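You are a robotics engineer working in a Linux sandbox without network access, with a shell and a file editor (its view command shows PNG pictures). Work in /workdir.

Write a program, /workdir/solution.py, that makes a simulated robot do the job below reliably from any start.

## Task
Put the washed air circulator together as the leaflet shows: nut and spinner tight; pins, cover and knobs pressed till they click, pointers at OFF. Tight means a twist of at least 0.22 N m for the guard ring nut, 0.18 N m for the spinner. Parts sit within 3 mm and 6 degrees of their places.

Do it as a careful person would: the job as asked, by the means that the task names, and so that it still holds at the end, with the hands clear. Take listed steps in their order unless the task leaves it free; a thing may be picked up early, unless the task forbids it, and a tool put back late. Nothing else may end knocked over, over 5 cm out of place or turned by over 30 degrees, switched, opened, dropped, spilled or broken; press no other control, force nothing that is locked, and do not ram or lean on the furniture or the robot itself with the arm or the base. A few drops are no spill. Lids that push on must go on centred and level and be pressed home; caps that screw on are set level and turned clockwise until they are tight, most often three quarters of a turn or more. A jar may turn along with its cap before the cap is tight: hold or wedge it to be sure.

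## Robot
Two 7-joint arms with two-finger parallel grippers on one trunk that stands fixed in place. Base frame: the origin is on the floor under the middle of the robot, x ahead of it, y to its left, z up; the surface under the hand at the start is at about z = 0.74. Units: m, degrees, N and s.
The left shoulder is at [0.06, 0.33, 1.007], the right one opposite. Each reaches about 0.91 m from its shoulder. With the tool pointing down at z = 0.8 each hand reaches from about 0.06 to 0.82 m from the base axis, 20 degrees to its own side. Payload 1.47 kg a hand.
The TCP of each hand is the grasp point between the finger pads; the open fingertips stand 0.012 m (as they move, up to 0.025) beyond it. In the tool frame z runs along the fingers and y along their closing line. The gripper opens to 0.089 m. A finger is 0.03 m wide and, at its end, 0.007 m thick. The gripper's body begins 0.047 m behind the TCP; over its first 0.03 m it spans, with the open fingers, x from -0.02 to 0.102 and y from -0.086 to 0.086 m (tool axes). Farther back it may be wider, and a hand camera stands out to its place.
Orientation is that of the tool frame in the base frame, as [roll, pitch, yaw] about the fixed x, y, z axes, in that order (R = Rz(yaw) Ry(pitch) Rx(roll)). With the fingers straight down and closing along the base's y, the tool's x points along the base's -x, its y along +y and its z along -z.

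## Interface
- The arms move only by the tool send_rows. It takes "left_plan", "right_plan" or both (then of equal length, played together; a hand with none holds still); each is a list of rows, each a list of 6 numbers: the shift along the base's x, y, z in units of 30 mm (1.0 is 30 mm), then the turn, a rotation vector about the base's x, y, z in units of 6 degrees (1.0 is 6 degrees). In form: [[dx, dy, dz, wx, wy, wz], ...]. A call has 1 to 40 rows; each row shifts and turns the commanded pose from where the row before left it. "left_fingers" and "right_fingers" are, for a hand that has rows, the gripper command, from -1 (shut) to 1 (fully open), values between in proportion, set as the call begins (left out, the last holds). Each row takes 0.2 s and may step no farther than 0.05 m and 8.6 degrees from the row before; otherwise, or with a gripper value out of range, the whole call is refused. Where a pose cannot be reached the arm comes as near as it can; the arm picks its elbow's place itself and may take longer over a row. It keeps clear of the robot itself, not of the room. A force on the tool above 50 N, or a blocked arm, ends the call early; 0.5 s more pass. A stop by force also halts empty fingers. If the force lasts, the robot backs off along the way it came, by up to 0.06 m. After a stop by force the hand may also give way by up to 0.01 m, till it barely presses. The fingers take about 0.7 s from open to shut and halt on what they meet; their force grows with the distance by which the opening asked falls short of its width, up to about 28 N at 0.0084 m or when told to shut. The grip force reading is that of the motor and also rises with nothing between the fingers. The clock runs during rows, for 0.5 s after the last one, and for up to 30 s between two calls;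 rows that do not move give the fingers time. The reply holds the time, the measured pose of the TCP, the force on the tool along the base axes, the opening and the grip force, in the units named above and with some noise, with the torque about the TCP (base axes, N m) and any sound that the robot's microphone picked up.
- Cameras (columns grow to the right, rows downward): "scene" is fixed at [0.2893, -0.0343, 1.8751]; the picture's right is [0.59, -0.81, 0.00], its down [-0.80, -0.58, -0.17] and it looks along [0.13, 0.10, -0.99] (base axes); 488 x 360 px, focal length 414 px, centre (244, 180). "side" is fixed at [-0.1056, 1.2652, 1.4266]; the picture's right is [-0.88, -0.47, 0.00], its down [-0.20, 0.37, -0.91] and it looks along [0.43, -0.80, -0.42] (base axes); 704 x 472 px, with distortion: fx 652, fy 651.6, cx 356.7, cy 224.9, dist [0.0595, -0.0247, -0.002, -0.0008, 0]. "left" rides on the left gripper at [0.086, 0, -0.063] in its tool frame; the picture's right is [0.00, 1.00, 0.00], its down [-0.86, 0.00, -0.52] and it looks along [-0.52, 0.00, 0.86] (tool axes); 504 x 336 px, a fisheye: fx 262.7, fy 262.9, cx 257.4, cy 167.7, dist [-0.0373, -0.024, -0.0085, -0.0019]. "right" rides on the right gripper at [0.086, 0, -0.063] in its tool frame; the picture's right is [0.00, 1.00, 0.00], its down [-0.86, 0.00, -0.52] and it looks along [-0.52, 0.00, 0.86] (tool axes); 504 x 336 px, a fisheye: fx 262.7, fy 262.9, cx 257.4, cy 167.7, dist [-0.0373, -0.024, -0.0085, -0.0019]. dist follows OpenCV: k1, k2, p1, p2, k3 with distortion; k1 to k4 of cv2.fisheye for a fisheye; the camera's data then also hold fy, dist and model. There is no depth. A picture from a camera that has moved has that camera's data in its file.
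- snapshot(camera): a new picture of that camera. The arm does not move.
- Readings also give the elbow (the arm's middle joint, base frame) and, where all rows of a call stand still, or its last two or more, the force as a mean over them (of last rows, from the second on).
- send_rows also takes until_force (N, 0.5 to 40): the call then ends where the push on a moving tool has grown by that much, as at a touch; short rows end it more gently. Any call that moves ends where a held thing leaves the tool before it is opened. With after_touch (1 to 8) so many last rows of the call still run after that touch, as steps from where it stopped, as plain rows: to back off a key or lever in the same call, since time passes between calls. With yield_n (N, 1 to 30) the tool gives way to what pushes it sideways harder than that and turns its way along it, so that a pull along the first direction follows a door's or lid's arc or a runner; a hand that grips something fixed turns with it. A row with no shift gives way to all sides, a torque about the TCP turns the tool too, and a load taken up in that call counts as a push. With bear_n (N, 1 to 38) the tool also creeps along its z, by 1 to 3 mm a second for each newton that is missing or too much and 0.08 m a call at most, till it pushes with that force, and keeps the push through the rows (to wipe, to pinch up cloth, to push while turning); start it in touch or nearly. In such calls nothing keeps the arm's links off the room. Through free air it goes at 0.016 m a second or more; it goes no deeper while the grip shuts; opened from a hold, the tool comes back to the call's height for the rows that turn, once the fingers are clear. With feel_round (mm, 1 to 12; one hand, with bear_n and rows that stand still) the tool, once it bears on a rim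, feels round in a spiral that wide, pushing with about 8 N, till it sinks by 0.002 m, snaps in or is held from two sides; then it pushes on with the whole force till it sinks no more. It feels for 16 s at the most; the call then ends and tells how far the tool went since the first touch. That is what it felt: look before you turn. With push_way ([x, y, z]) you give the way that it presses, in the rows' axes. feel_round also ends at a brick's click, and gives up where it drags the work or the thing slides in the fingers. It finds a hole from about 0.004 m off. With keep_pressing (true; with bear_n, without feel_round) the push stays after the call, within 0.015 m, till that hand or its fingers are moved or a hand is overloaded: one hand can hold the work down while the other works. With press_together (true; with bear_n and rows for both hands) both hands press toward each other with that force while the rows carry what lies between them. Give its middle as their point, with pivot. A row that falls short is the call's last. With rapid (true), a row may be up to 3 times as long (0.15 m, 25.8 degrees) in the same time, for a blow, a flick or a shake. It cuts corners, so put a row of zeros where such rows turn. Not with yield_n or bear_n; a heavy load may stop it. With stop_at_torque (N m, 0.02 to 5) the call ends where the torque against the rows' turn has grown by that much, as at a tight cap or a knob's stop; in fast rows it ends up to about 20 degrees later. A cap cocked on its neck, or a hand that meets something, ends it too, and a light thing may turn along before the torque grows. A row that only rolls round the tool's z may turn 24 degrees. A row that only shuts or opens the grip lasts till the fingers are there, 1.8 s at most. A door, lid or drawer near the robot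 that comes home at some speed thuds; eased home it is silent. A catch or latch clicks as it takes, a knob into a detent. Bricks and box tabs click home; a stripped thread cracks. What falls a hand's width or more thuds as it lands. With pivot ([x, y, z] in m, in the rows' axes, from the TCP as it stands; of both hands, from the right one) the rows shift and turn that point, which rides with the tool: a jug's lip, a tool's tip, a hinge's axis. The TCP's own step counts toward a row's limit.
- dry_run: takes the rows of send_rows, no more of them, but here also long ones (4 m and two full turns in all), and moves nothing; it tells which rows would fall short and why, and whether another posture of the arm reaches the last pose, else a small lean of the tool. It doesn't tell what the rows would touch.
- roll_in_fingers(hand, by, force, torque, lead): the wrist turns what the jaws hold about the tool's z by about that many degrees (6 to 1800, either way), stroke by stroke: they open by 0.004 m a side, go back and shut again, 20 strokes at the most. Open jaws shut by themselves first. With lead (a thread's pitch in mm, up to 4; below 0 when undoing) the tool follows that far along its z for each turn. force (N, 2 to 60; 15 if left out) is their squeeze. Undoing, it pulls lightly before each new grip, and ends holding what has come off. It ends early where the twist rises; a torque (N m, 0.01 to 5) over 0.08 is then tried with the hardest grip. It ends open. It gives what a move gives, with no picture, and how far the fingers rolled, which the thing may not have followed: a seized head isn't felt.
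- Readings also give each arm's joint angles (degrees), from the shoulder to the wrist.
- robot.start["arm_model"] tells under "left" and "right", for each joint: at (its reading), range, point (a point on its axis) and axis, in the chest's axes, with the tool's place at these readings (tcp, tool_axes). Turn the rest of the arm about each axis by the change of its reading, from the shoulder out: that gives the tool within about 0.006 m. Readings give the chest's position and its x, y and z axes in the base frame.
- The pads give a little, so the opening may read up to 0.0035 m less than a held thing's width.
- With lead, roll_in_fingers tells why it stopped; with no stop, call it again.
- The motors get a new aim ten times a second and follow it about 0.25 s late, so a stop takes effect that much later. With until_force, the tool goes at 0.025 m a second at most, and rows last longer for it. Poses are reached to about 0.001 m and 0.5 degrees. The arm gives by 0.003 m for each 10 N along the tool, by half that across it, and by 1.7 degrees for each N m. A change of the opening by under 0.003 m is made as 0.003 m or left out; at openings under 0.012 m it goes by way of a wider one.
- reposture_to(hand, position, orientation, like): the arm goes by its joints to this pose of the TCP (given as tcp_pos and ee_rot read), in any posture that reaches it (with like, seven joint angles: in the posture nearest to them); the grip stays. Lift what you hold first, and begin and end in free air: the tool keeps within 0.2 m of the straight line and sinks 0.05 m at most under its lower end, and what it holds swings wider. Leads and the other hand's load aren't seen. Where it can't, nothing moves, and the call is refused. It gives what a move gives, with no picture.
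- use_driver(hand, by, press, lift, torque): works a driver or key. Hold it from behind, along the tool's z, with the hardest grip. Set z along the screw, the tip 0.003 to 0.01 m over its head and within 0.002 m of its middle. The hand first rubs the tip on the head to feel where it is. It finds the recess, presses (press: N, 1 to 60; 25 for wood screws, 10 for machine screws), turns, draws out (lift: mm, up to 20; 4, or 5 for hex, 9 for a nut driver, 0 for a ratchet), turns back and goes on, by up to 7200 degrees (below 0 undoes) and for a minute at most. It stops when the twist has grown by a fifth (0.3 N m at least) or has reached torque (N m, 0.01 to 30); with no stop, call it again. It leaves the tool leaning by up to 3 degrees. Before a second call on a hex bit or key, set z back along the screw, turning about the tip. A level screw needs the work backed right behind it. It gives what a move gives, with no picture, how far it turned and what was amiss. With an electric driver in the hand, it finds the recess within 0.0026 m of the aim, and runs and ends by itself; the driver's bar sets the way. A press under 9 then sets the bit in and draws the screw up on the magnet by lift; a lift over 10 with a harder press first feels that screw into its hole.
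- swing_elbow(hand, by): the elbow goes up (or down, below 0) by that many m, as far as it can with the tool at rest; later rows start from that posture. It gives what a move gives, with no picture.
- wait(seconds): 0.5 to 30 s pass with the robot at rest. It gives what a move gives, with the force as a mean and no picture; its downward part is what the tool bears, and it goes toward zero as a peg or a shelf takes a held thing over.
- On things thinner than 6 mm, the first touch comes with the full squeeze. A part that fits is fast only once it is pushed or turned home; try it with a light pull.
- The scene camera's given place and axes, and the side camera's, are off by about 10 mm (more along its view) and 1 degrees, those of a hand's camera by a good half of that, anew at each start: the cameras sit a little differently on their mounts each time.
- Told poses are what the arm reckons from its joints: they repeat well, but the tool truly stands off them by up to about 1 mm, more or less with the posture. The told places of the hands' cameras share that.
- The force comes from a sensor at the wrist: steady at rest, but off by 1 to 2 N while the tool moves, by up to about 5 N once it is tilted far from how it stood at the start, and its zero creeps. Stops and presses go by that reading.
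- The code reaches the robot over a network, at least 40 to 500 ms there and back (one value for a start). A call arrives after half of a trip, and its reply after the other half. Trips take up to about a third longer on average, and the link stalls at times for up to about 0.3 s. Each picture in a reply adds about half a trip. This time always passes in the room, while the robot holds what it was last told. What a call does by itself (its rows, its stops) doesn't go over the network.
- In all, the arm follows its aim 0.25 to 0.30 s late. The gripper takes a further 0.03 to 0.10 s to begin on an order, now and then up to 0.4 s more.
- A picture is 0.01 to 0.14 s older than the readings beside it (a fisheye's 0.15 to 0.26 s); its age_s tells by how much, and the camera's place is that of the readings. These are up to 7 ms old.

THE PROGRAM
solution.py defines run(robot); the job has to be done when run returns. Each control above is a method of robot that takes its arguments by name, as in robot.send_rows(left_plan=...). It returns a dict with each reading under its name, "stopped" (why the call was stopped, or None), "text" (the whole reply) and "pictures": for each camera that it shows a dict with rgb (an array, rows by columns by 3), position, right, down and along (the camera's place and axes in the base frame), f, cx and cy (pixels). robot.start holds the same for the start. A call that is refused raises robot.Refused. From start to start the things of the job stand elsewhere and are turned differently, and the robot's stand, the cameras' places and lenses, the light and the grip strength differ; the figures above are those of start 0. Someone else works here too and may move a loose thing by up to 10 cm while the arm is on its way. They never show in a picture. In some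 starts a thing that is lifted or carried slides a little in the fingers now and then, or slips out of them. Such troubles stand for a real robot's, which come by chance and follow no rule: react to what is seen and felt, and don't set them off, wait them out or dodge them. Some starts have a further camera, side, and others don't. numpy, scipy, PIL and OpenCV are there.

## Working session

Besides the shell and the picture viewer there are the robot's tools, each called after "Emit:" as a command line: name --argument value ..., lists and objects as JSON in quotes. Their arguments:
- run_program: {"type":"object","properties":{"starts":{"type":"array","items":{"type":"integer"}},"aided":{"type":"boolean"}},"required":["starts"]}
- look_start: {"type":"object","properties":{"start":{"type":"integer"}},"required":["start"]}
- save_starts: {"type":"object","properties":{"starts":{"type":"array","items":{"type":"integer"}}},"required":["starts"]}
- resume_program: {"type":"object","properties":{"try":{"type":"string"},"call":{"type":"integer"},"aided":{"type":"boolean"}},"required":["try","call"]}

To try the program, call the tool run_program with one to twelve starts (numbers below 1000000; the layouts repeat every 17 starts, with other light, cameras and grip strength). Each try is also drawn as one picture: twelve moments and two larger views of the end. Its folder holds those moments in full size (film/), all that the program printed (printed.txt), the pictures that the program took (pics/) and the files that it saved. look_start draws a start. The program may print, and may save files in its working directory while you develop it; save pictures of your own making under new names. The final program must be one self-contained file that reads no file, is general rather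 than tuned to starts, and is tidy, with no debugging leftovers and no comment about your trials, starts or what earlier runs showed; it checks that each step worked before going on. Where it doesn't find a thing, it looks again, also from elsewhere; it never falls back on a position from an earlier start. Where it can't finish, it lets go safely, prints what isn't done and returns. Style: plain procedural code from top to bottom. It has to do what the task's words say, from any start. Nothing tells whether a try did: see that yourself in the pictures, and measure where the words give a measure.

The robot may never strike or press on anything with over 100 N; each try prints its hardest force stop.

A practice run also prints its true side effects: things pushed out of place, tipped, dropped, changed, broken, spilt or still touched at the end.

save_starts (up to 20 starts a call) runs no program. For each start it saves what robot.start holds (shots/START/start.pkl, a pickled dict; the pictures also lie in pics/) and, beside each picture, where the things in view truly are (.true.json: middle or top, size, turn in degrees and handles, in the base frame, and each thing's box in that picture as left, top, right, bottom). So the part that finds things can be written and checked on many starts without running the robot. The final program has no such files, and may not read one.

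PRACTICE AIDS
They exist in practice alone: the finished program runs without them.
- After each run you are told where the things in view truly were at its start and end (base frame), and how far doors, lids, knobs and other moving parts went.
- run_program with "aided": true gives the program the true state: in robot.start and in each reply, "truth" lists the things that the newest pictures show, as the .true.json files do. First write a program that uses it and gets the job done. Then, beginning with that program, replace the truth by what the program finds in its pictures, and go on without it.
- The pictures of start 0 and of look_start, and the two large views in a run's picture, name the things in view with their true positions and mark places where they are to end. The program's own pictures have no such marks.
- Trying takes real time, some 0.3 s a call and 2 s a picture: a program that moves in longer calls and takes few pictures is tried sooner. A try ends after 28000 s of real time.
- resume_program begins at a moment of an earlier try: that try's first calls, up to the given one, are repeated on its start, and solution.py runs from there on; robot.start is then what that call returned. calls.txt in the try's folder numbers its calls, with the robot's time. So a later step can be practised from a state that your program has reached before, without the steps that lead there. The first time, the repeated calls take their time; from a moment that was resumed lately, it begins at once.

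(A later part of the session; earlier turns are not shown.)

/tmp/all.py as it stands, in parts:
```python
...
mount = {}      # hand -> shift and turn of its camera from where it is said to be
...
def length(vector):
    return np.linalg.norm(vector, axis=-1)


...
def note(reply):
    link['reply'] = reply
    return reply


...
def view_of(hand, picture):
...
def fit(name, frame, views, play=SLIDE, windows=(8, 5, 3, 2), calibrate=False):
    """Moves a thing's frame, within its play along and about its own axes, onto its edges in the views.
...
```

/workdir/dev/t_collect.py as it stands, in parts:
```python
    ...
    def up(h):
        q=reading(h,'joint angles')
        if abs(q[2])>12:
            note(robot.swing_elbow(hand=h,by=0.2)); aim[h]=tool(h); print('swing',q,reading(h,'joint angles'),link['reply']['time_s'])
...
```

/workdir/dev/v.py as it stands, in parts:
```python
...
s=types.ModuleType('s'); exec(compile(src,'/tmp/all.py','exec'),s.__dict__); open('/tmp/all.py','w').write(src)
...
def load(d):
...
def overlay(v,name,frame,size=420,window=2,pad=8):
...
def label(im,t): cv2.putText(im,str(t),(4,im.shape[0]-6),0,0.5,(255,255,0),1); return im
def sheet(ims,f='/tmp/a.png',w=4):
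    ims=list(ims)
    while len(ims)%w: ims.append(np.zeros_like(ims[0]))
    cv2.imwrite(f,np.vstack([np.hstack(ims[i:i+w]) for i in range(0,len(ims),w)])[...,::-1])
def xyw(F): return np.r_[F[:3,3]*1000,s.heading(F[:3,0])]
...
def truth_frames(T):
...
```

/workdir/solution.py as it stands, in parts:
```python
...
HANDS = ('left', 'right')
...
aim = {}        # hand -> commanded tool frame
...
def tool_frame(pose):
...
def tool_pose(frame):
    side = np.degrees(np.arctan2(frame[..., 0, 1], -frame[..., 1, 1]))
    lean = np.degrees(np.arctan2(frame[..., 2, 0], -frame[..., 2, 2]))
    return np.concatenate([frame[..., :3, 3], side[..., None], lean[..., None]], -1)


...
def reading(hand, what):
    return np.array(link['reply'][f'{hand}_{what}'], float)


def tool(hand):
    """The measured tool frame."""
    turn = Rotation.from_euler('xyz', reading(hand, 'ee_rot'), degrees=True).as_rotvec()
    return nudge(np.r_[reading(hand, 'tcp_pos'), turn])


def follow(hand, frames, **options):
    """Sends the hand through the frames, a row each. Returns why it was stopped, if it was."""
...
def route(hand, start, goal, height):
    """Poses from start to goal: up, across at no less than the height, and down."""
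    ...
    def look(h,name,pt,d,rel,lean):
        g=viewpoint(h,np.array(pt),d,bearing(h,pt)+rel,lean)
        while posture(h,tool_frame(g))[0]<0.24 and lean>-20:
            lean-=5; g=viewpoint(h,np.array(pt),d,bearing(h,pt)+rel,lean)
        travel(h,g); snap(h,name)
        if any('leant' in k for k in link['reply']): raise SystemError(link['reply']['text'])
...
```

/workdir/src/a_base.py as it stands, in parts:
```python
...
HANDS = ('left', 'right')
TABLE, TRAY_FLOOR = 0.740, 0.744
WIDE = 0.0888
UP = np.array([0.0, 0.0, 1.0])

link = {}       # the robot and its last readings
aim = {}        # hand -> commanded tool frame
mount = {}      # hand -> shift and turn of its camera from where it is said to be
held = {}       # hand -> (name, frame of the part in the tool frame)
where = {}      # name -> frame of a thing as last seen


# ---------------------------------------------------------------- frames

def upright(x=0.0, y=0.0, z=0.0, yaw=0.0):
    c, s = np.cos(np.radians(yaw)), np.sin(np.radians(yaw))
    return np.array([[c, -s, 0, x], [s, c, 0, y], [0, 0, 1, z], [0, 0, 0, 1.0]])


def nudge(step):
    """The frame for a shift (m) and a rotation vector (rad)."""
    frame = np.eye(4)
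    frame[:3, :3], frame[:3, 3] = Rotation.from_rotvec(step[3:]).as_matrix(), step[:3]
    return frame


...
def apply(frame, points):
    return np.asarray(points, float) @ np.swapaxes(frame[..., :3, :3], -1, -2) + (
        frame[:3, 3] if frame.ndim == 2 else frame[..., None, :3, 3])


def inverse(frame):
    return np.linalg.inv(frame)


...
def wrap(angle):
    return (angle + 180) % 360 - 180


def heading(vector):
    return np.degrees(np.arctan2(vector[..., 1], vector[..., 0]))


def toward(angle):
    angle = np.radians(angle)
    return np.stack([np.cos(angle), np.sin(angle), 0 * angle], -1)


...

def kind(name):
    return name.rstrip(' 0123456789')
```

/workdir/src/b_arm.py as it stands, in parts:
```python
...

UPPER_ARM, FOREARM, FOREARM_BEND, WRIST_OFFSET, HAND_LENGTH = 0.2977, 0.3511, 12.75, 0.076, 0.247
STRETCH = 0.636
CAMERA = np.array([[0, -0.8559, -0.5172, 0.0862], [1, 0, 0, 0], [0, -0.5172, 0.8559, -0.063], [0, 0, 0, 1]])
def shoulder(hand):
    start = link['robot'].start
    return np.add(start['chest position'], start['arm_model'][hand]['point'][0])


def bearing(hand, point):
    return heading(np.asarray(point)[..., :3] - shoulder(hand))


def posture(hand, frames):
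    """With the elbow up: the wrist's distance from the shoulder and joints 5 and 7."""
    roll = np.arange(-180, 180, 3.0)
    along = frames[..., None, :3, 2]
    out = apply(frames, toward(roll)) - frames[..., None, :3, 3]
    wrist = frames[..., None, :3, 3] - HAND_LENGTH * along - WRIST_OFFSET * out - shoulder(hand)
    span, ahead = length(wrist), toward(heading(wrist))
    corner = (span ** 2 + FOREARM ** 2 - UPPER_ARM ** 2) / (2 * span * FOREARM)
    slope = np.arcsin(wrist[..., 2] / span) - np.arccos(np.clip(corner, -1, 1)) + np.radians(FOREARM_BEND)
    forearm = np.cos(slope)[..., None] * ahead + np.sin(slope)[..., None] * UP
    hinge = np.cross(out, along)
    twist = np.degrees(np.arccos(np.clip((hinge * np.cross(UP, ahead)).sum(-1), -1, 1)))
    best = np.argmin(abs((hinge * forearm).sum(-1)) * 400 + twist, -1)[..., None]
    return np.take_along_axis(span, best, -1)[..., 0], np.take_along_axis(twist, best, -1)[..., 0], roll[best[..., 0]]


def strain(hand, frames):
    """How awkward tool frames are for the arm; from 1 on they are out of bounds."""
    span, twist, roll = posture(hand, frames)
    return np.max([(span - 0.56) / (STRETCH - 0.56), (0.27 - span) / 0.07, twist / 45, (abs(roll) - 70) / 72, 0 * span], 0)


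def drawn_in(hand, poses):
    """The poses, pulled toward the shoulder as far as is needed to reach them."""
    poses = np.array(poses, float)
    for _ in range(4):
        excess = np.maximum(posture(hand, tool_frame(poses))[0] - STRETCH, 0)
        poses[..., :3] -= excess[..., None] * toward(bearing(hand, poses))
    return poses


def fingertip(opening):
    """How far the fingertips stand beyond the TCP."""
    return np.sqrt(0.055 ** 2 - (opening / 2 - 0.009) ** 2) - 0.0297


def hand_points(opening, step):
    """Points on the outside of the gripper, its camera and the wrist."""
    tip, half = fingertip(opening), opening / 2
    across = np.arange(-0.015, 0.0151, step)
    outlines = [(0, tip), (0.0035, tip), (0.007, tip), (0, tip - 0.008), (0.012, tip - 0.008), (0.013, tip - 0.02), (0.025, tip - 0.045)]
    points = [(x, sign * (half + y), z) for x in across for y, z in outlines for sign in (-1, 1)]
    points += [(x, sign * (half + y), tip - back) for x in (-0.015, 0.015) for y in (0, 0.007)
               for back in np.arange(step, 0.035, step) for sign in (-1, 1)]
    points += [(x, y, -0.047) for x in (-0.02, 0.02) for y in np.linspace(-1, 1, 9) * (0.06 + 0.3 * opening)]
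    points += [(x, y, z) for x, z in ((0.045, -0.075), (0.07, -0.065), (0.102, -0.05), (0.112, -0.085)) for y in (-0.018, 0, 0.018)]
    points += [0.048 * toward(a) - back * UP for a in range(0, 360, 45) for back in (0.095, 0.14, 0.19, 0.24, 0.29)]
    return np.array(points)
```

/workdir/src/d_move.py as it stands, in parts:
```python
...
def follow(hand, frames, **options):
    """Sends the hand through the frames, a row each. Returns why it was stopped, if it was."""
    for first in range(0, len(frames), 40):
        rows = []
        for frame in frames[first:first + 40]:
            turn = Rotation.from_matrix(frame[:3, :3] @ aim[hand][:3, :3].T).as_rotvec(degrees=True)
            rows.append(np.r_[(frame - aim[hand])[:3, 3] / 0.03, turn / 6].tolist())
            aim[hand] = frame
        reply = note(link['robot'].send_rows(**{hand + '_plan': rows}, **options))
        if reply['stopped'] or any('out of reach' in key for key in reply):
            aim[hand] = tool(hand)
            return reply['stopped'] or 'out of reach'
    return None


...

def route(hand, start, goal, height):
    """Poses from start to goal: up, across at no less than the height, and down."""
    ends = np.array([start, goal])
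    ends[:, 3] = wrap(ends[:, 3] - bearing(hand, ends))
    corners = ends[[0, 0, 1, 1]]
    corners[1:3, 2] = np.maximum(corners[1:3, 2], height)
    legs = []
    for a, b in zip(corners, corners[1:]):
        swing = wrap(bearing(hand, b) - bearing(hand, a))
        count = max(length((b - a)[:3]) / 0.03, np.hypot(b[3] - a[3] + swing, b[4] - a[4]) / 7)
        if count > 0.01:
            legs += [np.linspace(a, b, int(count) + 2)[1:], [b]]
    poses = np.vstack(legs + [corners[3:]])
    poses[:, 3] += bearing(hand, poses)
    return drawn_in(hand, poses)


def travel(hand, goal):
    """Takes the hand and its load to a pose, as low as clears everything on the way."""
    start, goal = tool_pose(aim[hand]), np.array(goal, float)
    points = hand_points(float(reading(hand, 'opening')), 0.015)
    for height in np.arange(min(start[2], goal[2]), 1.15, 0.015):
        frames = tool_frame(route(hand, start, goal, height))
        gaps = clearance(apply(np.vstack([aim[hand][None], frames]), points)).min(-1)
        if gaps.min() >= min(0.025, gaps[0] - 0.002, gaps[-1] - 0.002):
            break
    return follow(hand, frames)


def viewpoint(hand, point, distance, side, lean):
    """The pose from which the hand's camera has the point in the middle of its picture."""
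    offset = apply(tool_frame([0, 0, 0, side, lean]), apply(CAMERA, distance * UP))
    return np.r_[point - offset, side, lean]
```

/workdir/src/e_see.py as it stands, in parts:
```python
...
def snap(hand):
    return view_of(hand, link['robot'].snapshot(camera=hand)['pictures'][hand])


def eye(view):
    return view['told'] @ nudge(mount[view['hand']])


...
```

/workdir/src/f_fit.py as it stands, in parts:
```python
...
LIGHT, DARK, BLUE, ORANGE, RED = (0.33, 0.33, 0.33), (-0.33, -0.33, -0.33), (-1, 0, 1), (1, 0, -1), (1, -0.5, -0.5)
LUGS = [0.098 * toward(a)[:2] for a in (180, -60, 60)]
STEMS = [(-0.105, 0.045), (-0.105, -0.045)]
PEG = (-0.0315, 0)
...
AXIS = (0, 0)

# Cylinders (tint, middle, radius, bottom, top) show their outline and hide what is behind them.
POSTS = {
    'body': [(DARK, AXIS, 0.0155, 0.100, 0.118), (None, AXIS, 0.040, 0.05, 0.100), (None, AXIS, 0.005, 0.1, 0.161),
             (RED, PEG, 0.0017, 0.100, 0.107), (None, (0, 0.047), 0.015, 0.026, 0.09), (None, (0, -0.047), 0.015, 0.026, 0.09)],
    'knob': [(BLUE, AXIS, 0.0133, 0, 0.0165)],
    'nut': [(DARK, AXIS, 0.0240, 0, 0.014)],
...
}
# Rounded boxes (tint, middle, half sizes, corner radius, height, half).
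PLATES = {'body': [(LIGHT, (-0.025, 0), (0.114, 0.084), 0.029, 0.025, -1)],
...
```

```bash
cd /workdir; python - <<'E'
p='src/f_fit.py'; t=open(p).read()
a=t.index("    'knob': [(BLUE"); b=t.index("# Rounded boxes")
t=t[:a]+"""    'knob': [(BLUE, AXIS, 0.0133, 0.001, 0.016)],
    'nut': [(DARK, AXIS, 0.0248, 0.001, 0.014)],
    'spinner': [(ORANGE, AXIS, 0.0147, 0.001, 0.017)],
    'cover': [(BLUE, AXIS, 0.0207, 0.008, 0.0157), (BLUE, AXIS, 0.014, 0, 0.008)],
    'pin': [(ORANGE, AXIS, 0.0068, 0.013, 0.0262), (ORANGE, AXIS, 0.0025, 0.0008, 0.013)],
}
# Circles (tint inside, middle, radius, height, half): half is 1 for the near, -1 for the far one, 0 for both.
RINGS = {
    'body': [(LIGHT, AXIS, 0.040, 0.100, -1)],
    'nut': [(DARK, AXIS, 0.0160, 0.014, -1), (LIGHT, AXIS, 0.0245, 0.014, 1)],
    'socket': [(LIGHT, AXIS, 0.011, 0.016, 0), (DARK, AXIS, 0.0033, 0.016, 0)],
    'impeller': [(DARK, AXIS, 0.0037, 0.026, 0), (LIGHT, AXIS, 0.019, 0.026, 0)],
    'rear guard': [(BLUE, AXIS, 0.040, 0.003, 0), (ORANGE, AXIS, 0.0166, 0.0027, 0), (RED, PEG, 0.0053, 0.003, 0),
                   (BLUE, AXIS, 0.0892, 0.0405, -1)] + [(DARK, lug, 0.003, 0.040, 0) for lug in LUGS],
    'front guard': [(LIGHT, AXIS, 0.021, 0.054, 0), (DARK, AXIS, 0.0142, 0.0535, 0), (LIGHT, AXIS, 0.0893, 0.005, 1)]
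    + [(DARK, lug, 0.003, 0.009, 0) for lug in LUGS] + [(LIGHT, lug, 0.0095, 0.009, -1) for lug in LUGS],
}
"""+t[b:]
open(p,'w').write(t)
E
for r in 006 009 010 011 013 014 016; do python - <<E
import pickle,glob
P=pickle.load(open(glob.glob('/workdir/runs/${r}_*/snaps.pkl')[0],'rb')); print('$r',list(P), [k for k in list(P.values())[0]])
E
done
```

```text
006 ['at', 'grip', 'lift', 'over', 'touch', 'pressed', 'after'] ['position', 'right', 'down', 'along', 'f', 'cx', 'cy', 'fy', 'dist', 'model', 'age_s', 'rgb', 'read', 'truth']
009 ['above', 'grip', 'over', 'near', 'down', 'up', 'top'] ['position', 'right', 'down', 'along', 'f', 'cx', 'cy', 'fy', 'dist', 'model', 'age_s', 'rgb', 'read', 'truth']
010 ['grip', 'over', 'near', 'down', 'up', 'top'] ['position', 'right', 'down', 'along', 'f', 'cx', 'cy', 'fy', 'dist', 'model', 'age_s', 'rgb', 'read', 'truth']
011 ['grip', 'over', 'touch', 'open', 'rolled'] ['position', 'right', 'down', 'along', 'f', 'cx', 'cy', 'fy', 'dist', 'model', 'age_s', 'rgb', 'read', 'truth']
013 ['grip', 'over', 'touch', 'up', 'grip2', 'over2', 'touch2', 'open'] ['position', 'right', 'down', 'along', 'f', 'cx', 'cy', 'fy', 'dist', 'model', 'age_s', 'rgb', 'read', 'truth']
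014 ['open', 'up'] ['position', 'right', 'down', 'along', 'f', 'cx', 'cy', 'fy', 'dist', 'model', 'age_s', 'rgb', 'read', 'truth']
016 ['rearlugs', 'pre', 'grip', 'over', 'touch', 'open', 'up', 'lug0', 'lug1', 'pins1', 'pins2'] ['position', 'right', 'down', 'along', 'f', 'cx', 'cy', 'fy', 'dist', 'model', 'age_s', 'rgb', 'read', 'truth']
```

```bash
cd /workdir; cat > dev/t6.py <<'E'
from v import *
ims=[]
for r,n,k,h in (('006','over','knob','right'),('006','touch','knob','right'),('009','over','rear guard','left'),('009','near','rear guard','left'),('010','over','rear guard','left'),('011','grip','nut','left'),('011','over','nut','left'),('013','over','impeller','left'),('013','over2','spinner','left'),('016','grip','front guard','right'),('016','over','front guard','right'),('016','touch','front guard','right')):
    P=pickle.load(open(f'/workdir/runs/{r}_start0/snaps.pkl','rb')); p=P[n]
    h=min(s.HANDS,key=lambda h:s.length(np.array(p['read'][h+'_tcp_pos'])-p['position']))
    s.note(p['read']); v=s.view_of(h,p)
    s.mount['left']=np.array([-2.3,2.2,-9.7,-0.3,4.9,-6.1])/1000; s.mount['right']=np.array([-6.5,0.5,-4.3,12.8,-1.0,-1.9])/1000
    G=sorted([F for kk,F,t in truth_frames(p['truth']) if kk==k],key=lambda F:s.length(F[:3,3]-v['tool'][:3,3]))
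    if not G: ims.append(np.zeros((380,380,3),np.uint8)); continue
    F,q=s.fit(k,G[0],[v],(0.003,0.003,0.001,0.02,0.02,0.1),(6,4,3,2))
    print(r,n,k,h,xyw(F)-xyw(G[0]),round(q,2))
    ims.append(label(overlay(v,k,F,380,2,30),f'{r} {n}'))
sheet(ims,w=4)
E
cd dev; python t6.py
```

```text
006 over knob right [-0.93  0.01  2.2   0.  ] 0.86
006 touch knob right [-1.61  0.18  1.85  0.01] 0.86
009 over rear guard left [-0.28  0.02 -0.1   0.23] 0.93
009 near rear guard left [-0.58  0.16 -0.05 -0.58] 0.88
010 over rear guard left [-0.32  0.33  0.62  0.05] 0.7
011 grip nut right [-2.    1.    2.32  0.  ] 0.7
011 over nut right [-1.93 -0.56  2.4   0.  ] 0.58
013 over impeller left [-2.86 -0.09  0.07  0.  ] 0.63
013 over2 spinner right [-0.26  0.03  1.75  0.02] 1.0
016 grip front guard right [ 0.26  0.75  0.08 -0.09] 0.81
016 over front guard right [0.47 0.33 1.04 0.2 ] 0.82
016 touch front guard right [ 0.39 -0.27  0.44  0.1 ] 0.71
```

View /tmp/a.png

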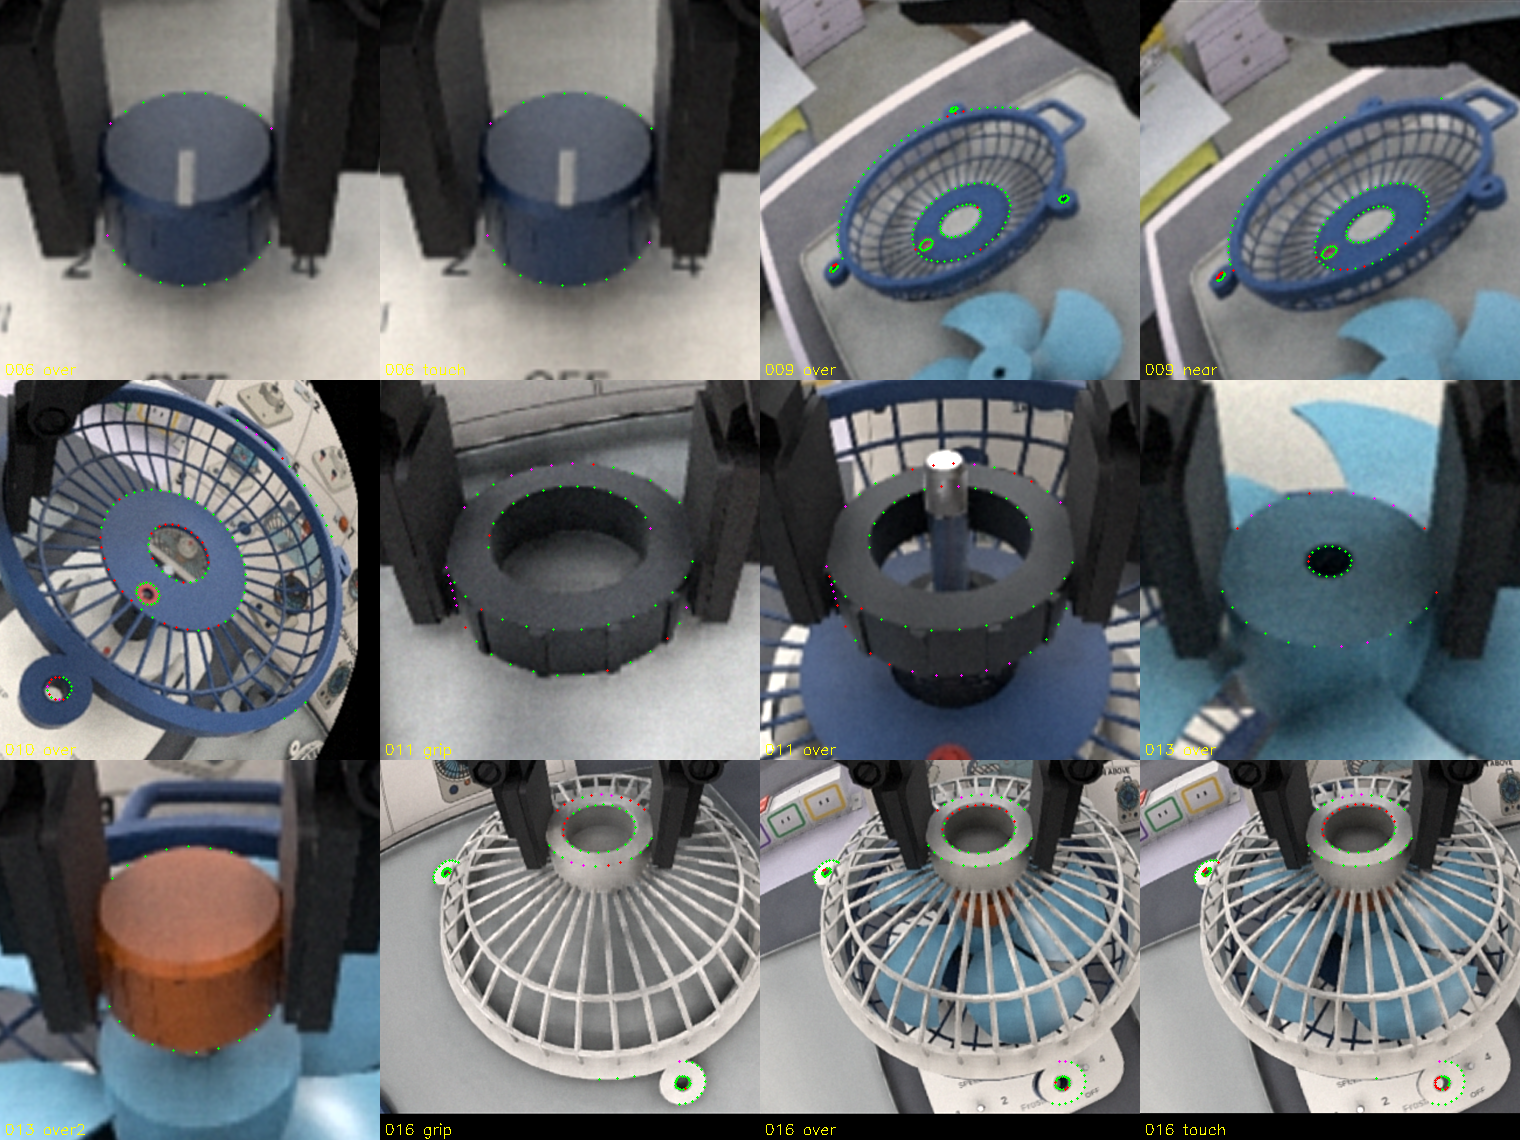

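```bash
cd /workdir; python - <<'E'
p='src/b_arm.py'; t=open(p).read()
a=t.index("def posture("); b=t.index("def drawn_in")
t=t[:a]+'''def posture(hand, frames):
    """The wrist's distance from the shoulder and the joint angles that reach tool frames with the elbow up."""
    rolls = np.arange(-180, 180, 3.0)
    along = frames[..., None, :3, 2]
    out = apply(frames, toward(rolls)) - frames[..., None, :3, 3]
    wrist = frames[..., None, :3, 3] - HAND_LENGTH * along - WRIST_OFFSET * out - shoulder(hand)
    span, ahead, hinge = length(wrist), toward(heading(wrist)), np.cross(out, along)
    rise, level = np.arcsin(wrist[..., 2] / span), np.cross(UP, ahead)
    lower, upper = (np.arccos(np.clip((span ** 2 + a ** 2 - b ** 2) / (2 * span * a), -1, 1))
                    for a, b in ((FOREARM, UPPER_ARM), (UPPER_ARM, FOREARM)))
    slope = rise - lower - np.radians(FOREARM_BEND)
    forearm = np.cos(slope)[..., None] * ahead + np.sin(slope)[..., None] * UP
    twist = np.degrees(np.arctan2(dot(np.cross(level, hinge), forearm), dot(level, hinge)))
    pitch = 90 - np.degrees(rise + upper) - UPPER_ARM_BEND
    sign = 1 if hand == 'right' else -1
    joints = [sign * heading(wrist), pitch, 0 * span, 90 - np.degrees(slope) - pitch, sign * twist,
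              np.degrees(np.arctan2(dot(out, -forearm), -dot(along, forearm))) % 360 - 180, -sign * (rolls + 0 * span)]
    best = np.argmin(abs(dot(hinge, forearm)) * 400 + abs(twist), -1)[..., None]
    span, *joints = (np.take_along_axis(values, best, -1)[..., 0] for values in [span] + joints)
    return span, np.stack(joints, -1)


def strain(hand, frames):
    """How awkward tool frames are for the arm; from 1 on they are out of bounds."""
    span, joints = posture(hand, frames)
    return np.max([(span - 0.56) / (STRETCH - 0.56), (0.27 - span) / 0.07, abs(joints[..., 4]) / 60, (abs(joints[..., 6]) - 70) / 72, 0 * span], 0)


'''+t[b:]
t=t.replace("UPPER_ARM, FOREARM, FOREARM_BEND, WRIST_OFFSET, HAND_LENGTH = 0.2977, 0.3511, 12.75, 0.076, 0.247","UPPER_ARM, FOREARM, WRIST_OFFSET, HAND_LENGTH = 0.2977, 0.3511, 0.076, 0.247\nUPPER_ARM_BEND, FOREARM_BEND = 10.15, 12.75")
open(p,'w').write(t)
p='src/a_base.py'; t=open(p).read()
t=t.replace('''def kind(''','''def dot(first, second):
    return (first * second).sum(-1)


def kind(''')
open(p,'w').write(t)
E
cat > dev/t7.py <<'E'
from v import *
s.link['robot']=types.SimpleNamespace(start=pickle.load(open('/workdir/shots/0/start.pkl','rb')))
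def chain(hand,q):
    st=s.link['robot'].start; m=st['arm_model'][hand]; F=s.upright(*st['chest position']); P=[];A=[]
    for i in range(7):
        a=np.array(m['axis'][i]); a/=np.linalg.norm(a); p=np.array(m['point'][i])
        P.append(s.apply(F,p)); A.append(F[:3,:3]@a)
        F=F@s.upright(*p)@s.nudge(np.r_[0,0,0,a*np.radians(q[i]-m['at'][i])])@s.upright(*-p)
    T=s.upright(*m['tcp']); T[:3,:3]=np.array(m['tool_axes']).T
    return F@T,np.array(P),np.array(A)
if __name__=='__main__':
  r=np.random.default_rng(0)
  for h in s.HANDS:
    for i in range(6):
        q=r.uniform([-40,-20,0,40,-50,10,-150],[40,60,0,130,50,110,150]); T=chain(h,q)[0]
        print(h,q,s.posture(h,T)[1]-q)
E
cd dev; python t7.py
```

```text
left [ 10.96   1.58   0.    41.49  31.33 101.28  31.99] [-0.27 -0.02  0.    0.12  0.4   0.01  1.01]
left [  18.36   23.49    0.    113.43  -49.73   95.74 -139.92] [ 0.13 -0.02  0.    0.17 -0.01 -0.03 -1.08]
left [  18.37   -5.95    0.     88.73  -20.03   52.27 -141.5 ] [-0.1   0.01  0.   -0.07 -0.29  0.02  0.5 ]
left [-30.06  33.65   0.    95.38 -11.63 109.72 144.25] [ 0.04  0.05  0.   -0.06 -0.06  0.01 -0.25]
left [ 14.84  32.04   0.    75.   -36.49  82.15   7.61] [-0.14  0.07  0.   -0.28 -0.22  0.09  1.39]
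left [-15.18  18.87   0.   124.06 -14.22  67.15 -53.44] [ 0.11 -0.01  0.    0.02  0.31  0.01 -0.56]
right [   7.54    7.03    0.    120.12  -27.28   72.32 -124.8 ] [ 0.2  -0.    0.    0.09  0.5  -0.   -1.2 ]
right [  26.61   42.97    0.    118.88  -44.14   43.61 -104.92] [ 0.01  0.    0.   -0.01  0.08  0.02 -0.08]
right [  -3.97   43.71    0.     44.68   -9.54   29.85 -122.77] [ 0.02 -0.04  0.    0.08  0.19 -0.02 -0.23]
right [   6.43    3.9     0.     57.96   44.21   46.51 -118.35] [-0.26 -0.09  0.    0.35 -0.81 -0.04  1.35]
right [ 10.33  54.17   0.   125.91  -0.01  52.52  36.06] [-0.   -0.01  0.   -0.01  0.04  0.03 -0.06]
right [ 39.61  55.92   0.   108.2   -0.26  62.93  85.74] [-0.23  0.    0.   -0.02 -0.78  0.02  1.26]
```

```bash
cd /workdir; cat > dev/t_rep.py <<'E'
def run(robot):
    link['robot']=robot; note(robot.start)
    for h in HANDS: aim[h]=tool(h)
    def rep(h,pose):
        F=tool_frame(pose); like=posture(h,F)[1]; t=link['reply']['time_s']
        try: r=note(robot.reposture_to(hand=h,position=F[:3,3].tolist(),orientation=Rotation.from_matrix(F[:3,:3]).as_euler('xyz',degrees=True).tolist(),like=like.tolist()))
        except robot.Refused as e: print('refused',pose,e); return
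        print(h,pose,'t %.1f'%(r['time_s']-t),np.round(tool_pose(tool(h))-pose,4).tolist(),np.round(like).tolist(),np.round(reading(h,'joint angles')).tolist(),r['stopped'])
        aim[h]=tool(h); follow(h,[aim[h]]*2); print('    still',np.round(tool_pose(tool(h))-pose,4).tolist())
    rep('right',[0.38,-0.29,1.02,0,0]); print(link['reply']['text'][:600])
    rep('left',[0.36,0.45,1.02,20,10])
    rep('right',[0.38,-0.29,1.02,100,0])
    rep('right',[0.33,-0.15,1.0,-80,0])
    rep('right',[0.62,-0.05,1.0,25,30])
    rep('right',[0.62,-0.05,1.0,25,30])
    rep('right',[0.64,-0.05,1.0,25,30])
    follow('right',tool_frame(route('right',tool_pose(aim['right']),np.array([0.30,-0.33,1.0,-120,0]),1.0))); print(reading('right','joint angles'))
    follow('right',tool_frame(route('right',tool_pose(aim['right']),np.array([0.30,-0.2,1.0,140,0]),1.0))); print(reading('right','joint angles'))
    rep('right',[0.30,-0.2,1.0,140,0])
    rep('right',[0.45,-0.3,1.0,0,-35])
    rep('right',[0.62,-0.3,1.0,0,57])
E
cat src/[a-z]_*.py dev/t_rep.py > solution.py
```

```text
(no output)
```

Emit:
run_program --starts '[9]'

```text
start 9: the program ran to its end; ended at 50 s after 22 calls; force stops 0; side effects: none; picture: runs/018_start9/film.png
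truly, at the start (base frame, m): fan body middle [0.695, 0.09, 0.82], turned -90.0 degrees; rear guard middle [0.727, 0.437, 0.764], turned -90.0 degrees; fan impeller middle [0.619, 0.291, 0.757], turned -90.0 degrees; front guard middle [0.733, -0.253, 0.771], turned -90.0 degrees; guard ring nut middle [0.795, -0.08, 0.751], turned -90.0 degrees; spinner middle [0.72, -0.08, 0.753], turned -90.0 degrees; centre cover middle [0.652, -0.116, 0.753], turned -135.0 degrees; locking pin middle [0.57, -0.215, 0.76], turned -90.0 degrees; locking pin middle [0.552, -0.247, 0.751], turned 42.0 degrees; locking pin middle [0.528, -0.361, 0.747], turned -139.0 degrees; control knob middle [0.577, -0.08, 0.752], turned -90.0 degrees; control knob middle [0.577, -0.145, 0.752], turned -90.0 degrees; guard tray middle [0.69, -0.195, 0.75], turned -90.0 degrees
truly, at the end (base frame, m): fan body middle [0.695, 0.09, 0.82], turned -90.0 degrees; rear guard middle [0.727, 0.437, 0.764], turned -90.0 degrees; fan impeller middle [0.619, 0.291, 0.757], turned -90.0 degrees; front guard middle [0.733, -0.253, 0.771], turned -90.0 degrees; guard ring nut middle [0.795, -0.08, 0.751], turned -90.0 degrees; spinner middle [0.72, -0.08, 0.753], turned -90.0 degrees; centre cover middle [0.652, -0.116, 0.753], turned -135.0 degrees; locking pin middle [0.57, -0.215, 0.76], turned -90.0 degrees; locking pin middle [0.552, -0.247, 0.751], turned 42.0 degrees; locking pin middle [0.528, -0.361, 0.747], turned -139.0 degrees; control knob middle [0.577, -0.08, 0.752], turned -90.0 degrees; control knob middle [0.577, -0.145, 0.752], turned -90.0 degrees; guard tray middle [0.69, -0.195, 0.75], turned -90.0 degrees; blade tray middle [0.69, 0.375, 0.746], turned -90.0 degrees
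2, 0.0, 0.09]
left_torque: [0.0, -0.01, 0.0]
left_opening: 0.0888
left_grip_force: 0.0
left_joint angles: [50.7, -10.1, -21.6, 114.6, -3.8, 74.9, -149.6]
left_elbow: [0.073, 0.3449, 1.304]
right_tcp_pos: [0.3802, -0.2896, 1.0197]
right_ee_rot: [-180.0, -0.2, 0.0]
right_wrist_force: [-0.1, 0.0, -0.3]
right_mean force: [0.01, 0.18, -0.36]
right_torque: [0.01, -0.02, -0.01]
right_opening: 0.0888
right_grip_force: 0.1
right_joint angles: [6.0, -30.8, 0.9, 136
left [0.36, 0.45, 1.02, 20, 10] t 3.7 [0.0002, -0.0001, -0.0002, 0.1347, 0.0001] [-22.0, -39.0, 0.0, 145.0, 1.0, 65.0, -3.0] [-21.0, -39.0, -1.0, 145.0, -1.0, 64.0, -1.0] None
    still [0.0004, -0.0002, -0.0002, 0.0347, 0.0001]
right [0.38, -0.29, 1.02, 100, 0] t 2.8 [0.0001, 0.0004, -0.0002, 0.0, 0.2] [7.0, -31.0, 0.0, 136.0, 0.0, 74.0, -93.0] [9.0, -31.0, -2.0, 136.0, -1.0, 74.0, -92.0] None
    still [0.0001, 0.0003, -0.0002, -0.1, 0.2]
right [0.33, -0.15, 1.0, -80, 0] t 4.8 [-0.0004, 0.0001, 0.0, 0.3, 0.3] [34.0, -30.0, 0.0, 139.0, -0.0, 71.0, 114.0] [33.0, -30.0, 0.0, 139.0, -0.0, 71.0, 114.0] None
    still [-0.0004, 0.0, 0.0001, 0.3, 0.3]
right [0.62, -0.05, 1.0, 25, 30] t 3.0 [0.0002, 0.0007, 0.0, 0.0, -0.0] [27.0, 10.0, 0.0, 111.0, -2.0, 29.0, 3.0] [28.0, 10.0, -2.0, 111.0, -1.0, 29.0, 3.0] None
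    still [0.0003, 0.0005, -0.0001, 0.05, 0.0]
right [0.62, -0.05, 1.0, 25, 30] t 0.8 [0.0003, 0.0005, -0.0001, 0.05, 0.0] [27.0, 10.0, 0.0, 111.0, -2.0, 29.0, 3.0] [28.0, 10.0, -2.0, 111.0, -1.0, 29.0, 3.0] None
    still [0.0003, 0.0005, -0.0001, 0.05, 0.0]
right [0.64, -0.05, 1.0, 25, 30] t 0.9 [0.0001, 0.0004, 0.0008, 0.0502, 0.1] [26.0, 13.0, 0.0, 106.0, 1.0, 30.0, -0.0] [27.0, 13.0, -2.0, 106.0, 0.0, 30.0, 1.0] None
    still [-0.0004, -0.0001, 0.0003, 0.05, 0.0]
[  9.5 -50.   -7.  150.7  -5.2  78.9 126.2]
[ 24.1 -50.3 -12.9 150.1 -10.3  79.8  79. ]
right [0.3, -0.2, 1.0, 140, 0] t 4.5 [-0.0003, 0.0001, 0.0001, 0.0007, 0.2] [28.0, -41.0, 0.0, 146.0, -0.0, 75.0, -111.0] [28.0, -41.0, 0.0, 146.0, 0.0, 75.0, -112.0] None
    still [-0.0004, 0.0, 0.0, -0.0993, 0.2]
right [0.45, -0.3, 1.0, 0, -35] t 3.1 [-0.0001, 0.0005, -0.0001, -0.1706, -0.0007] [3.0, 14.0, 0.0, 94.0, 2.0, 107.0, 3.0] [4.0, 14.0, -0.0, 94.0, 2.0, 107.0, 4.0] None
    still [-0.0002, 0.0006, 0.0, -0.1279, -0.0004]
right [0.62, -0.3, 1.0, 0, 57] t 3.3 [-0.0001, -0.0002, 0.0005, 0.1516, 0.0004] [9.0, -1.0, 0.0, 144.0, 21.0, -21.0, -15.0] [5.0, -1.0, 3.0, 144.0, 20.0, -21.0, -14.0] None
    still [0.0001, 0.0001, 0.0003, 0.2513, -0.0996]
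```

```bash
cd /workdir; python - <<'E'
p='src/a_base.py'; t=open(p).read()
t=t.replace("""TABLE, TRAY_FLOOR = 0.740, 0.744
WIDE = 0.0888
UP = np.array([0.0, 0.0, 1.0])
""","""TABLE, TRAY_FLOOR = 0.740, 0.744
WIDE = 0.0888
UP = np.array([0.0, 0.0, 1.0])

# Places on the body, on a guard and on the tray that has the pins' sockets.
AXIS, PEG = (0, 0), (-0.0315, 0)
STEMS = [(-0.105, 0.045), (-0.105, -0.045)]
LUGS = [(-0.098, 0), (0.049, -0.0849), (0.049, 0.0849)]
SOCKETS = [(-0.12, -0.02), (-0.12, -0.065), (-0.12, -0.11)]
""")
t=t.replace("""where = {}      # name -> frame of a thing as last seen
""","""where = {}      # name -> frame of a thing as last seen
anchor = {}     # hand -> frame of the body as that arm reckons it
fixed = set()   # names of the things that are not looked for on the table


class Setback(Exception):
    \"\"\"A step did not work and has to be begun again.\"\"\"
""")
open(p,'w').write(t)
p='src/f_fit.py'; t=open(p).read()
a=t.index("LUGS = [0.098"); b=t.index("\n# Cylinders (tint")
t=t[:a]+t[b:]
open(p,'w').write(t)
p='src/b_arm.py'; t=open(p).read()
a=t.index("def hand_points")
t=t[:a]+'''def hand_points(opening, step):
    """Points on the outside of the fingers and, with some room to spare, of the gripper, its camera and the wrist."""
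    tip, half = fingertip(opening), opening / 2
    outline = [(0, tip), (0.0035, tip), (0.007, tip), (0, tip - 0.008), (0.011, tip - 0.008), (0.013, tip - 0.02), (0.025, tip - 0.045)]
    points = [(x, sign * (half + y), z) for x in np.arange(-0.015, 0.0151, step) for y, z in outline for sign in (-1, 1)]
    points += [(x, sign * (half + y), tip - back) for x in (-0.015, 0.015) for y in (0, 0.007)
               for back in np.arange(step, 0.035, step) for sign in (-1, 1)]
    points += [(x, y, -0.043) for x in (-0.023, 0.023) for y in np.linspace(-1, 1, 9) * (0.063 + 0.3 * opening)]
    points += [(x, y, z) for x, z in ((0.045, -0.07), (0.07, -0.06), (0.106, -0.045), (0.117, -0.085)) for y in (-0.022, 0, 0.022)]
    points += [0.053 * toward(a) - back * UP for a in range(0, 360, 45) for back in (0.095, 0.14, 0.19, 0.24, 0.29)]
    return np.array(points)


'''
open(p,'w').write(t)
E
cat > src/c_room.py <<'E'
# ---------------------------------------------------------------- what is in the way

def block(radius, top, bottom=0.0, middle=AXIS, hollow=-1.0, sizes=(0, 0)):
    """An upright cylinder or tube; with sizes, its round corners are drawn apart into a box."""
    return radius, top, bottom, middle, hollow, sizes


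BULK = {
    'knob': [block(0.0135, 0.017)], 'nut': [block(0.025, 0.014)], 'spinner': [block(0.015, 0.018)],
    'cover': [block(0.021, 0.018)], 'socket': [block(0.011, 0.016)],
    'pin': [block(0.007, 0.027, 0.013), block(0.003, 0.013)],
    'impeller': [block(0.019, 0.026), block(0.04, 0.013), block(0.076, 0.024, hollow=0.04)],
    'rear guard': [block(0.06, 0.004), block(0.076, 0.014, hollow=0.06), block(0.09, 0.041, hollow=0.078),
                   block(0.005, 0.041, 0.03, (0.105, 0), sizes=(0.012, 0.025))] + [block(0.01, 0.041, 0.03, lug) for lug in LUGS],
    'front guard': [block(0.09, 0.012), block(0.083, 0.024), block(0.074, 0.033), block(0.06, 0.040), block(0.021, 0.054)]
    + [block(0.01, 0.009, middle=lug) for lug in LUGS],
    'body': [block(0.03, 0.026, middle=(-0.025, 0), sizes=(0.085, 0.055)), block(0.04, 0.1), block(0.016, 0.118), block(0.005, 0.161),
             block(0.005, 0.09, sizes=(0.015, 0.055))],
    'tray': [block(0.015, 0.012, hollow=0.011, sizes=(0.14, 0.15))],
}


def clearance(points, skip=()):
    """Distance of points from the table, the things on it, the leaflet and the wall."""
    local = apply(inverse(where['body']), points)
    gaps = [0.82 * (0.135 - local[..., 0]) + 0.57 * local[..., 2], local[..., 1] + 0.60, local[..., 2] + 0.004]
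    for name in set(where) - set(skip):
        local = apply(inverse(where[name]), points)
        for radius, top, bottom, middle, hollow, sizes in BULK[kind(name)]:
            out = length(np.maximum(abs(local[..., :2] - middle) - sizes, 0))
            gaps.append(np.max([out - radius, hollow - out, local[..., 2] - top, bottom - local[..., 2]], 0))
        gaps = [np.min(gaps, 0)]
    return np.min(gaps, 0)


def outline(name):
    """Points round a part, in its own frame."""
    return np.vstack([np.r_[middle, height] + radius * toward(np.arange(0, 360, 30.0))
                      for radius, top, bottom, middle, _, _ in BULK[kind(name)] for height in (bottom, top)])


def room(hand, frames):
    """The least clearance of the hand and its load in each of the tool frames."""
    points, skip = hand_points(float(reading(hand, 'opening')), 0.015), ()
    if hand in held:
        name, grip = held[hand]
        points, skip = np.vstack([points, apply(grip, outline(name))]), (name,)
    return clearance(apply(frames, points), skip).min(-1)


def floor(point):
    """The height of the table or the tray under a point."""
    inside = [(abs(apply(inverse(frame), point)[:2]) < (0.155, 0.165)).all() for name, frame in where.items() if kind(name) == 'tray']
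    return TRAY_FLOOR if any(inside) else TABLE


E
python - <<'E'
p='/workdir/src/d_move.py'; t=open(p).read()
a=t.index("def route(")
t=t[:a]+'''def route(hand, start, goal, height):
    """Three legs of poses from start to goal: up, round the shoulder at no less than the height, and down."""
    ends = np.array([start, goal])
    bearings = bearing(hand, ends)
    ends[:, 3] = wrap(ends[:, 3] - bearings)
    ends[:, 0], ends[:, 1] = length((ends[:, :3] - shoulder(hand))[:, :2]), bearings
    corners = ends[[0, 0, 1, 1]]
    corners[1:3, 2] = np.maximum(corners[1:3, 2], height)
    legs = []
    for a, b in zip(corners, corners[1:]):
        out, swing, rise, turn, lean = b - a
        count = max(length([out, np.radians(swing) * max(a[0], b[0]), rise]) / 0.025, np.hypot(turn + swing, lean) / 6.5)
        leg = np.linspace(a, b, int(count) + 2)[1:]
        leg[:, 3] += leg[:, 1]
        leg[:, :2] = (shoulder(hand) + leg[:, :1] * toward(leg[:, 1]))[:, :2]
        legs.append(drawn_in(hand, leg))
    return legs


def reposture(hand, frame):
    """Takes the tool to a frame by the arm's joints, so that the elbow ends up on top."""
    angles = Rotation.from_matrix(frame[:3, :3]).as_euler('xyz', degrees=True)
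    reply = note(link['robot'].reposture_to(hand=hand, position=frame[:3, 3].tolist(), orientation=angles.tolist(),
                                            like=posture(hand, frame)[1].tolist()))
    aim[hand] = tool(hand)
    return reply['stopped']


def travel(hand, goal):
    """Takes the hand and its load to a tool frame, as low as clears everything on the way."""
    start, end = tool_pose(aim[hand]), tool_pose(goal)
    stretch = length((end - start)[:3]) / 0.15 + abs(end[4] - start[4]) / 40
    by_joints = hand not in held and (stretch > 1 or abs(wrap(end[3] - start[3])) > 60 or abs(reading(hand, 'joint angles')[2]) > 20)
    least = min(0.025, *(room(hand, np.array([aim[hand], goal])) - 0.002))
    for height in np.arange(min(start[2], end[2]), 1.12, 0.01):
        up, across, down = (tool_frame(leg) for leg in route(hand, start, end, height))
        sagging = across.copy()
        sagging[:, 2, 3] -= by_joints * 0.05 * min(stretch, 1) * np.sin(np.linspace(0, np.pi, len(across)))
        if room(hand, sagging).min() >= max(least, 0.02 * min(stretch * 3, 1)):
            break
    rows = [*up, up[-1], *across, across[-1], *down, down[-1]]
    if by_joints and not (height > start[2] and follow(hand, up)):
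        try:
            if not reposture(hand, across[-1]):
                rows = [*down, down[-1]]
        except link['robot'].Refused:
            rows = [*across, across[-1], *down, down[-1]]
    stop = link['reply']['stopped'] if by_joints else None
    stop = stop or follow(hand, rows)
    if stop:
        raise Setback(f'the {hand} arm was stopped on its way: {stop}')


def park(hand):
    """Takes the hand up and out to its own side."""
    x, y, side = (0.38, 0.50, 25) if hand == 'left' else (0.40, -0.30, 5)
    spot = tool_frame([x, y, 1.0, side, 5])
    if length((aim[hand] - spot)[:3, 3]) > 0.01:
        travel(hand, spot)


def call_on(hand):
    """Makes room for a hand."""
    park(HANDS[hand == 'left'])


'''
t=t.replace("""        if reply['stopped'] or any('out of reach' in key for key in reply):""","""        if reply['stopped'] or any('out of reach' in key for key in reply):""")
open(p,'w').write(t)
p='/workdir/src/e_see.py'; t=open(p).read()
t=t.replace('''def eye(view):''','''def look(hand, point, distance, turn=0, lean=25):
    """A picture of a point from about that distance, turn from the arm's bearing and lean."""
    options = []
    for extra in (0, 0.03, 0.06, 0.1):
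        for more in (0, -8, 8, -16, 16, -26, 26, 36):
            frame = tool_frame([0, 0, 0, bearing(hand, point) + turn, lean + more])
            options.append(upright(*(point - apply(frame @ CAMERA, (distance + extra) * UP))) @ frame)
    options = np.array(options)
    travel(hand, options[np.argmin(np.maximum(strain(hand, options), 0.85) + 10 * (room(hand, options) < 0.02))])
    return snap(hand)


def eye(view):''')
open(p,'w').write(t)
E
grep -n "stop_at_torque\|feel_round\|bear_n" -r runs/*/solution.py dev/*.py | head; ls runs/018_start9 runs/014_start0; tail -12 runs/014_start0/calls.txt | cut -c1-250
```

```text
runs/006_start0/solution.py:37:def bear(robot,h,f,n=5,**kw): return upd(robot.send_rows(**{h+'_plan':[[0.]*6]*n},bear_n=f,**kw))
runs/007_start0/solution.py:37:def bear(robot,h,f,n=5,**kw): return upd(robot.send_rows(**{h+'_plan':[[0.]*6]*n},bear_n=f,**kw))
runs/007_start0/solution.py:54:    rel(robot,h,[0,0,0],w=[0,0,-8],n=8,stop_at_torque=0.1); st('turn',h,K)
runs/008_start0/solution.py:37:def bear(robot,h,f,n=5,**kw): return upd(robot.send_rows(**{h+'_plan':[[0.]*6]*n},bear_n=f,**kw))
runs/009_start0/solution.py:33:    r=upd(S['robot'].send_rows(**{h+'_plan':[[0.]*6]*n},bear_n=f,**kw)); AIM[h]=pose(h); return r
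runs/010_start0/solution.py:33:    r=upd(S['robot'].send_rows(**{h+'_plan':[[0.]*6]*n},bear_n=f,**kw)); AIM[h]=pose(h); return r
runs/011_start0/solution.py:33:    r=upd(S['robot'].send_rows(**{h+'_plan':[[0.]*6]*n},bear_n=f,**kw)); AIM[h]=pose(h); return r
runs/011_start0/solution.py:56:        r=upd(robot.send_rows(right_plan=[[0,0,0,0,0,-2.]]*5,bear_n=4,stop_at_torque=0.15)); AIM[h]=pose(h); st('turn',h,K)
runs/012_start0/solution.py:33:    r=upd(S['robot'].send_rows(**{h+'_plan':[[0.]*6]*n},bear_n=f,**kw)); AIM[h]=pose(h); return r
runs/012_start0/solution.py:54:            r=spin(h,-60,turn=4,stop_at_torque=0.12); y-=60; st('turn',h,K)
runs/014_start0:
calls.txt
film
film.png
pics
printed.txt
snaps.pkl
solution.py

runs/018_start9:
calls.txt
film
film.png
pics
printed.txt
solution.py
183 462.3 s send_rows
184 463.8 s send_rows
185 465.4 s send_rows
186 466.9 s send_rows
187 468.5 s send_rows
188 470.0 s send_rows
189 471.5 s send_rows
190 473.0 s send_rows
191 474.3 s send_rows
192 474.6 s snapshot
193 476.1 s send_rows
194 476.5 s snapshot
```

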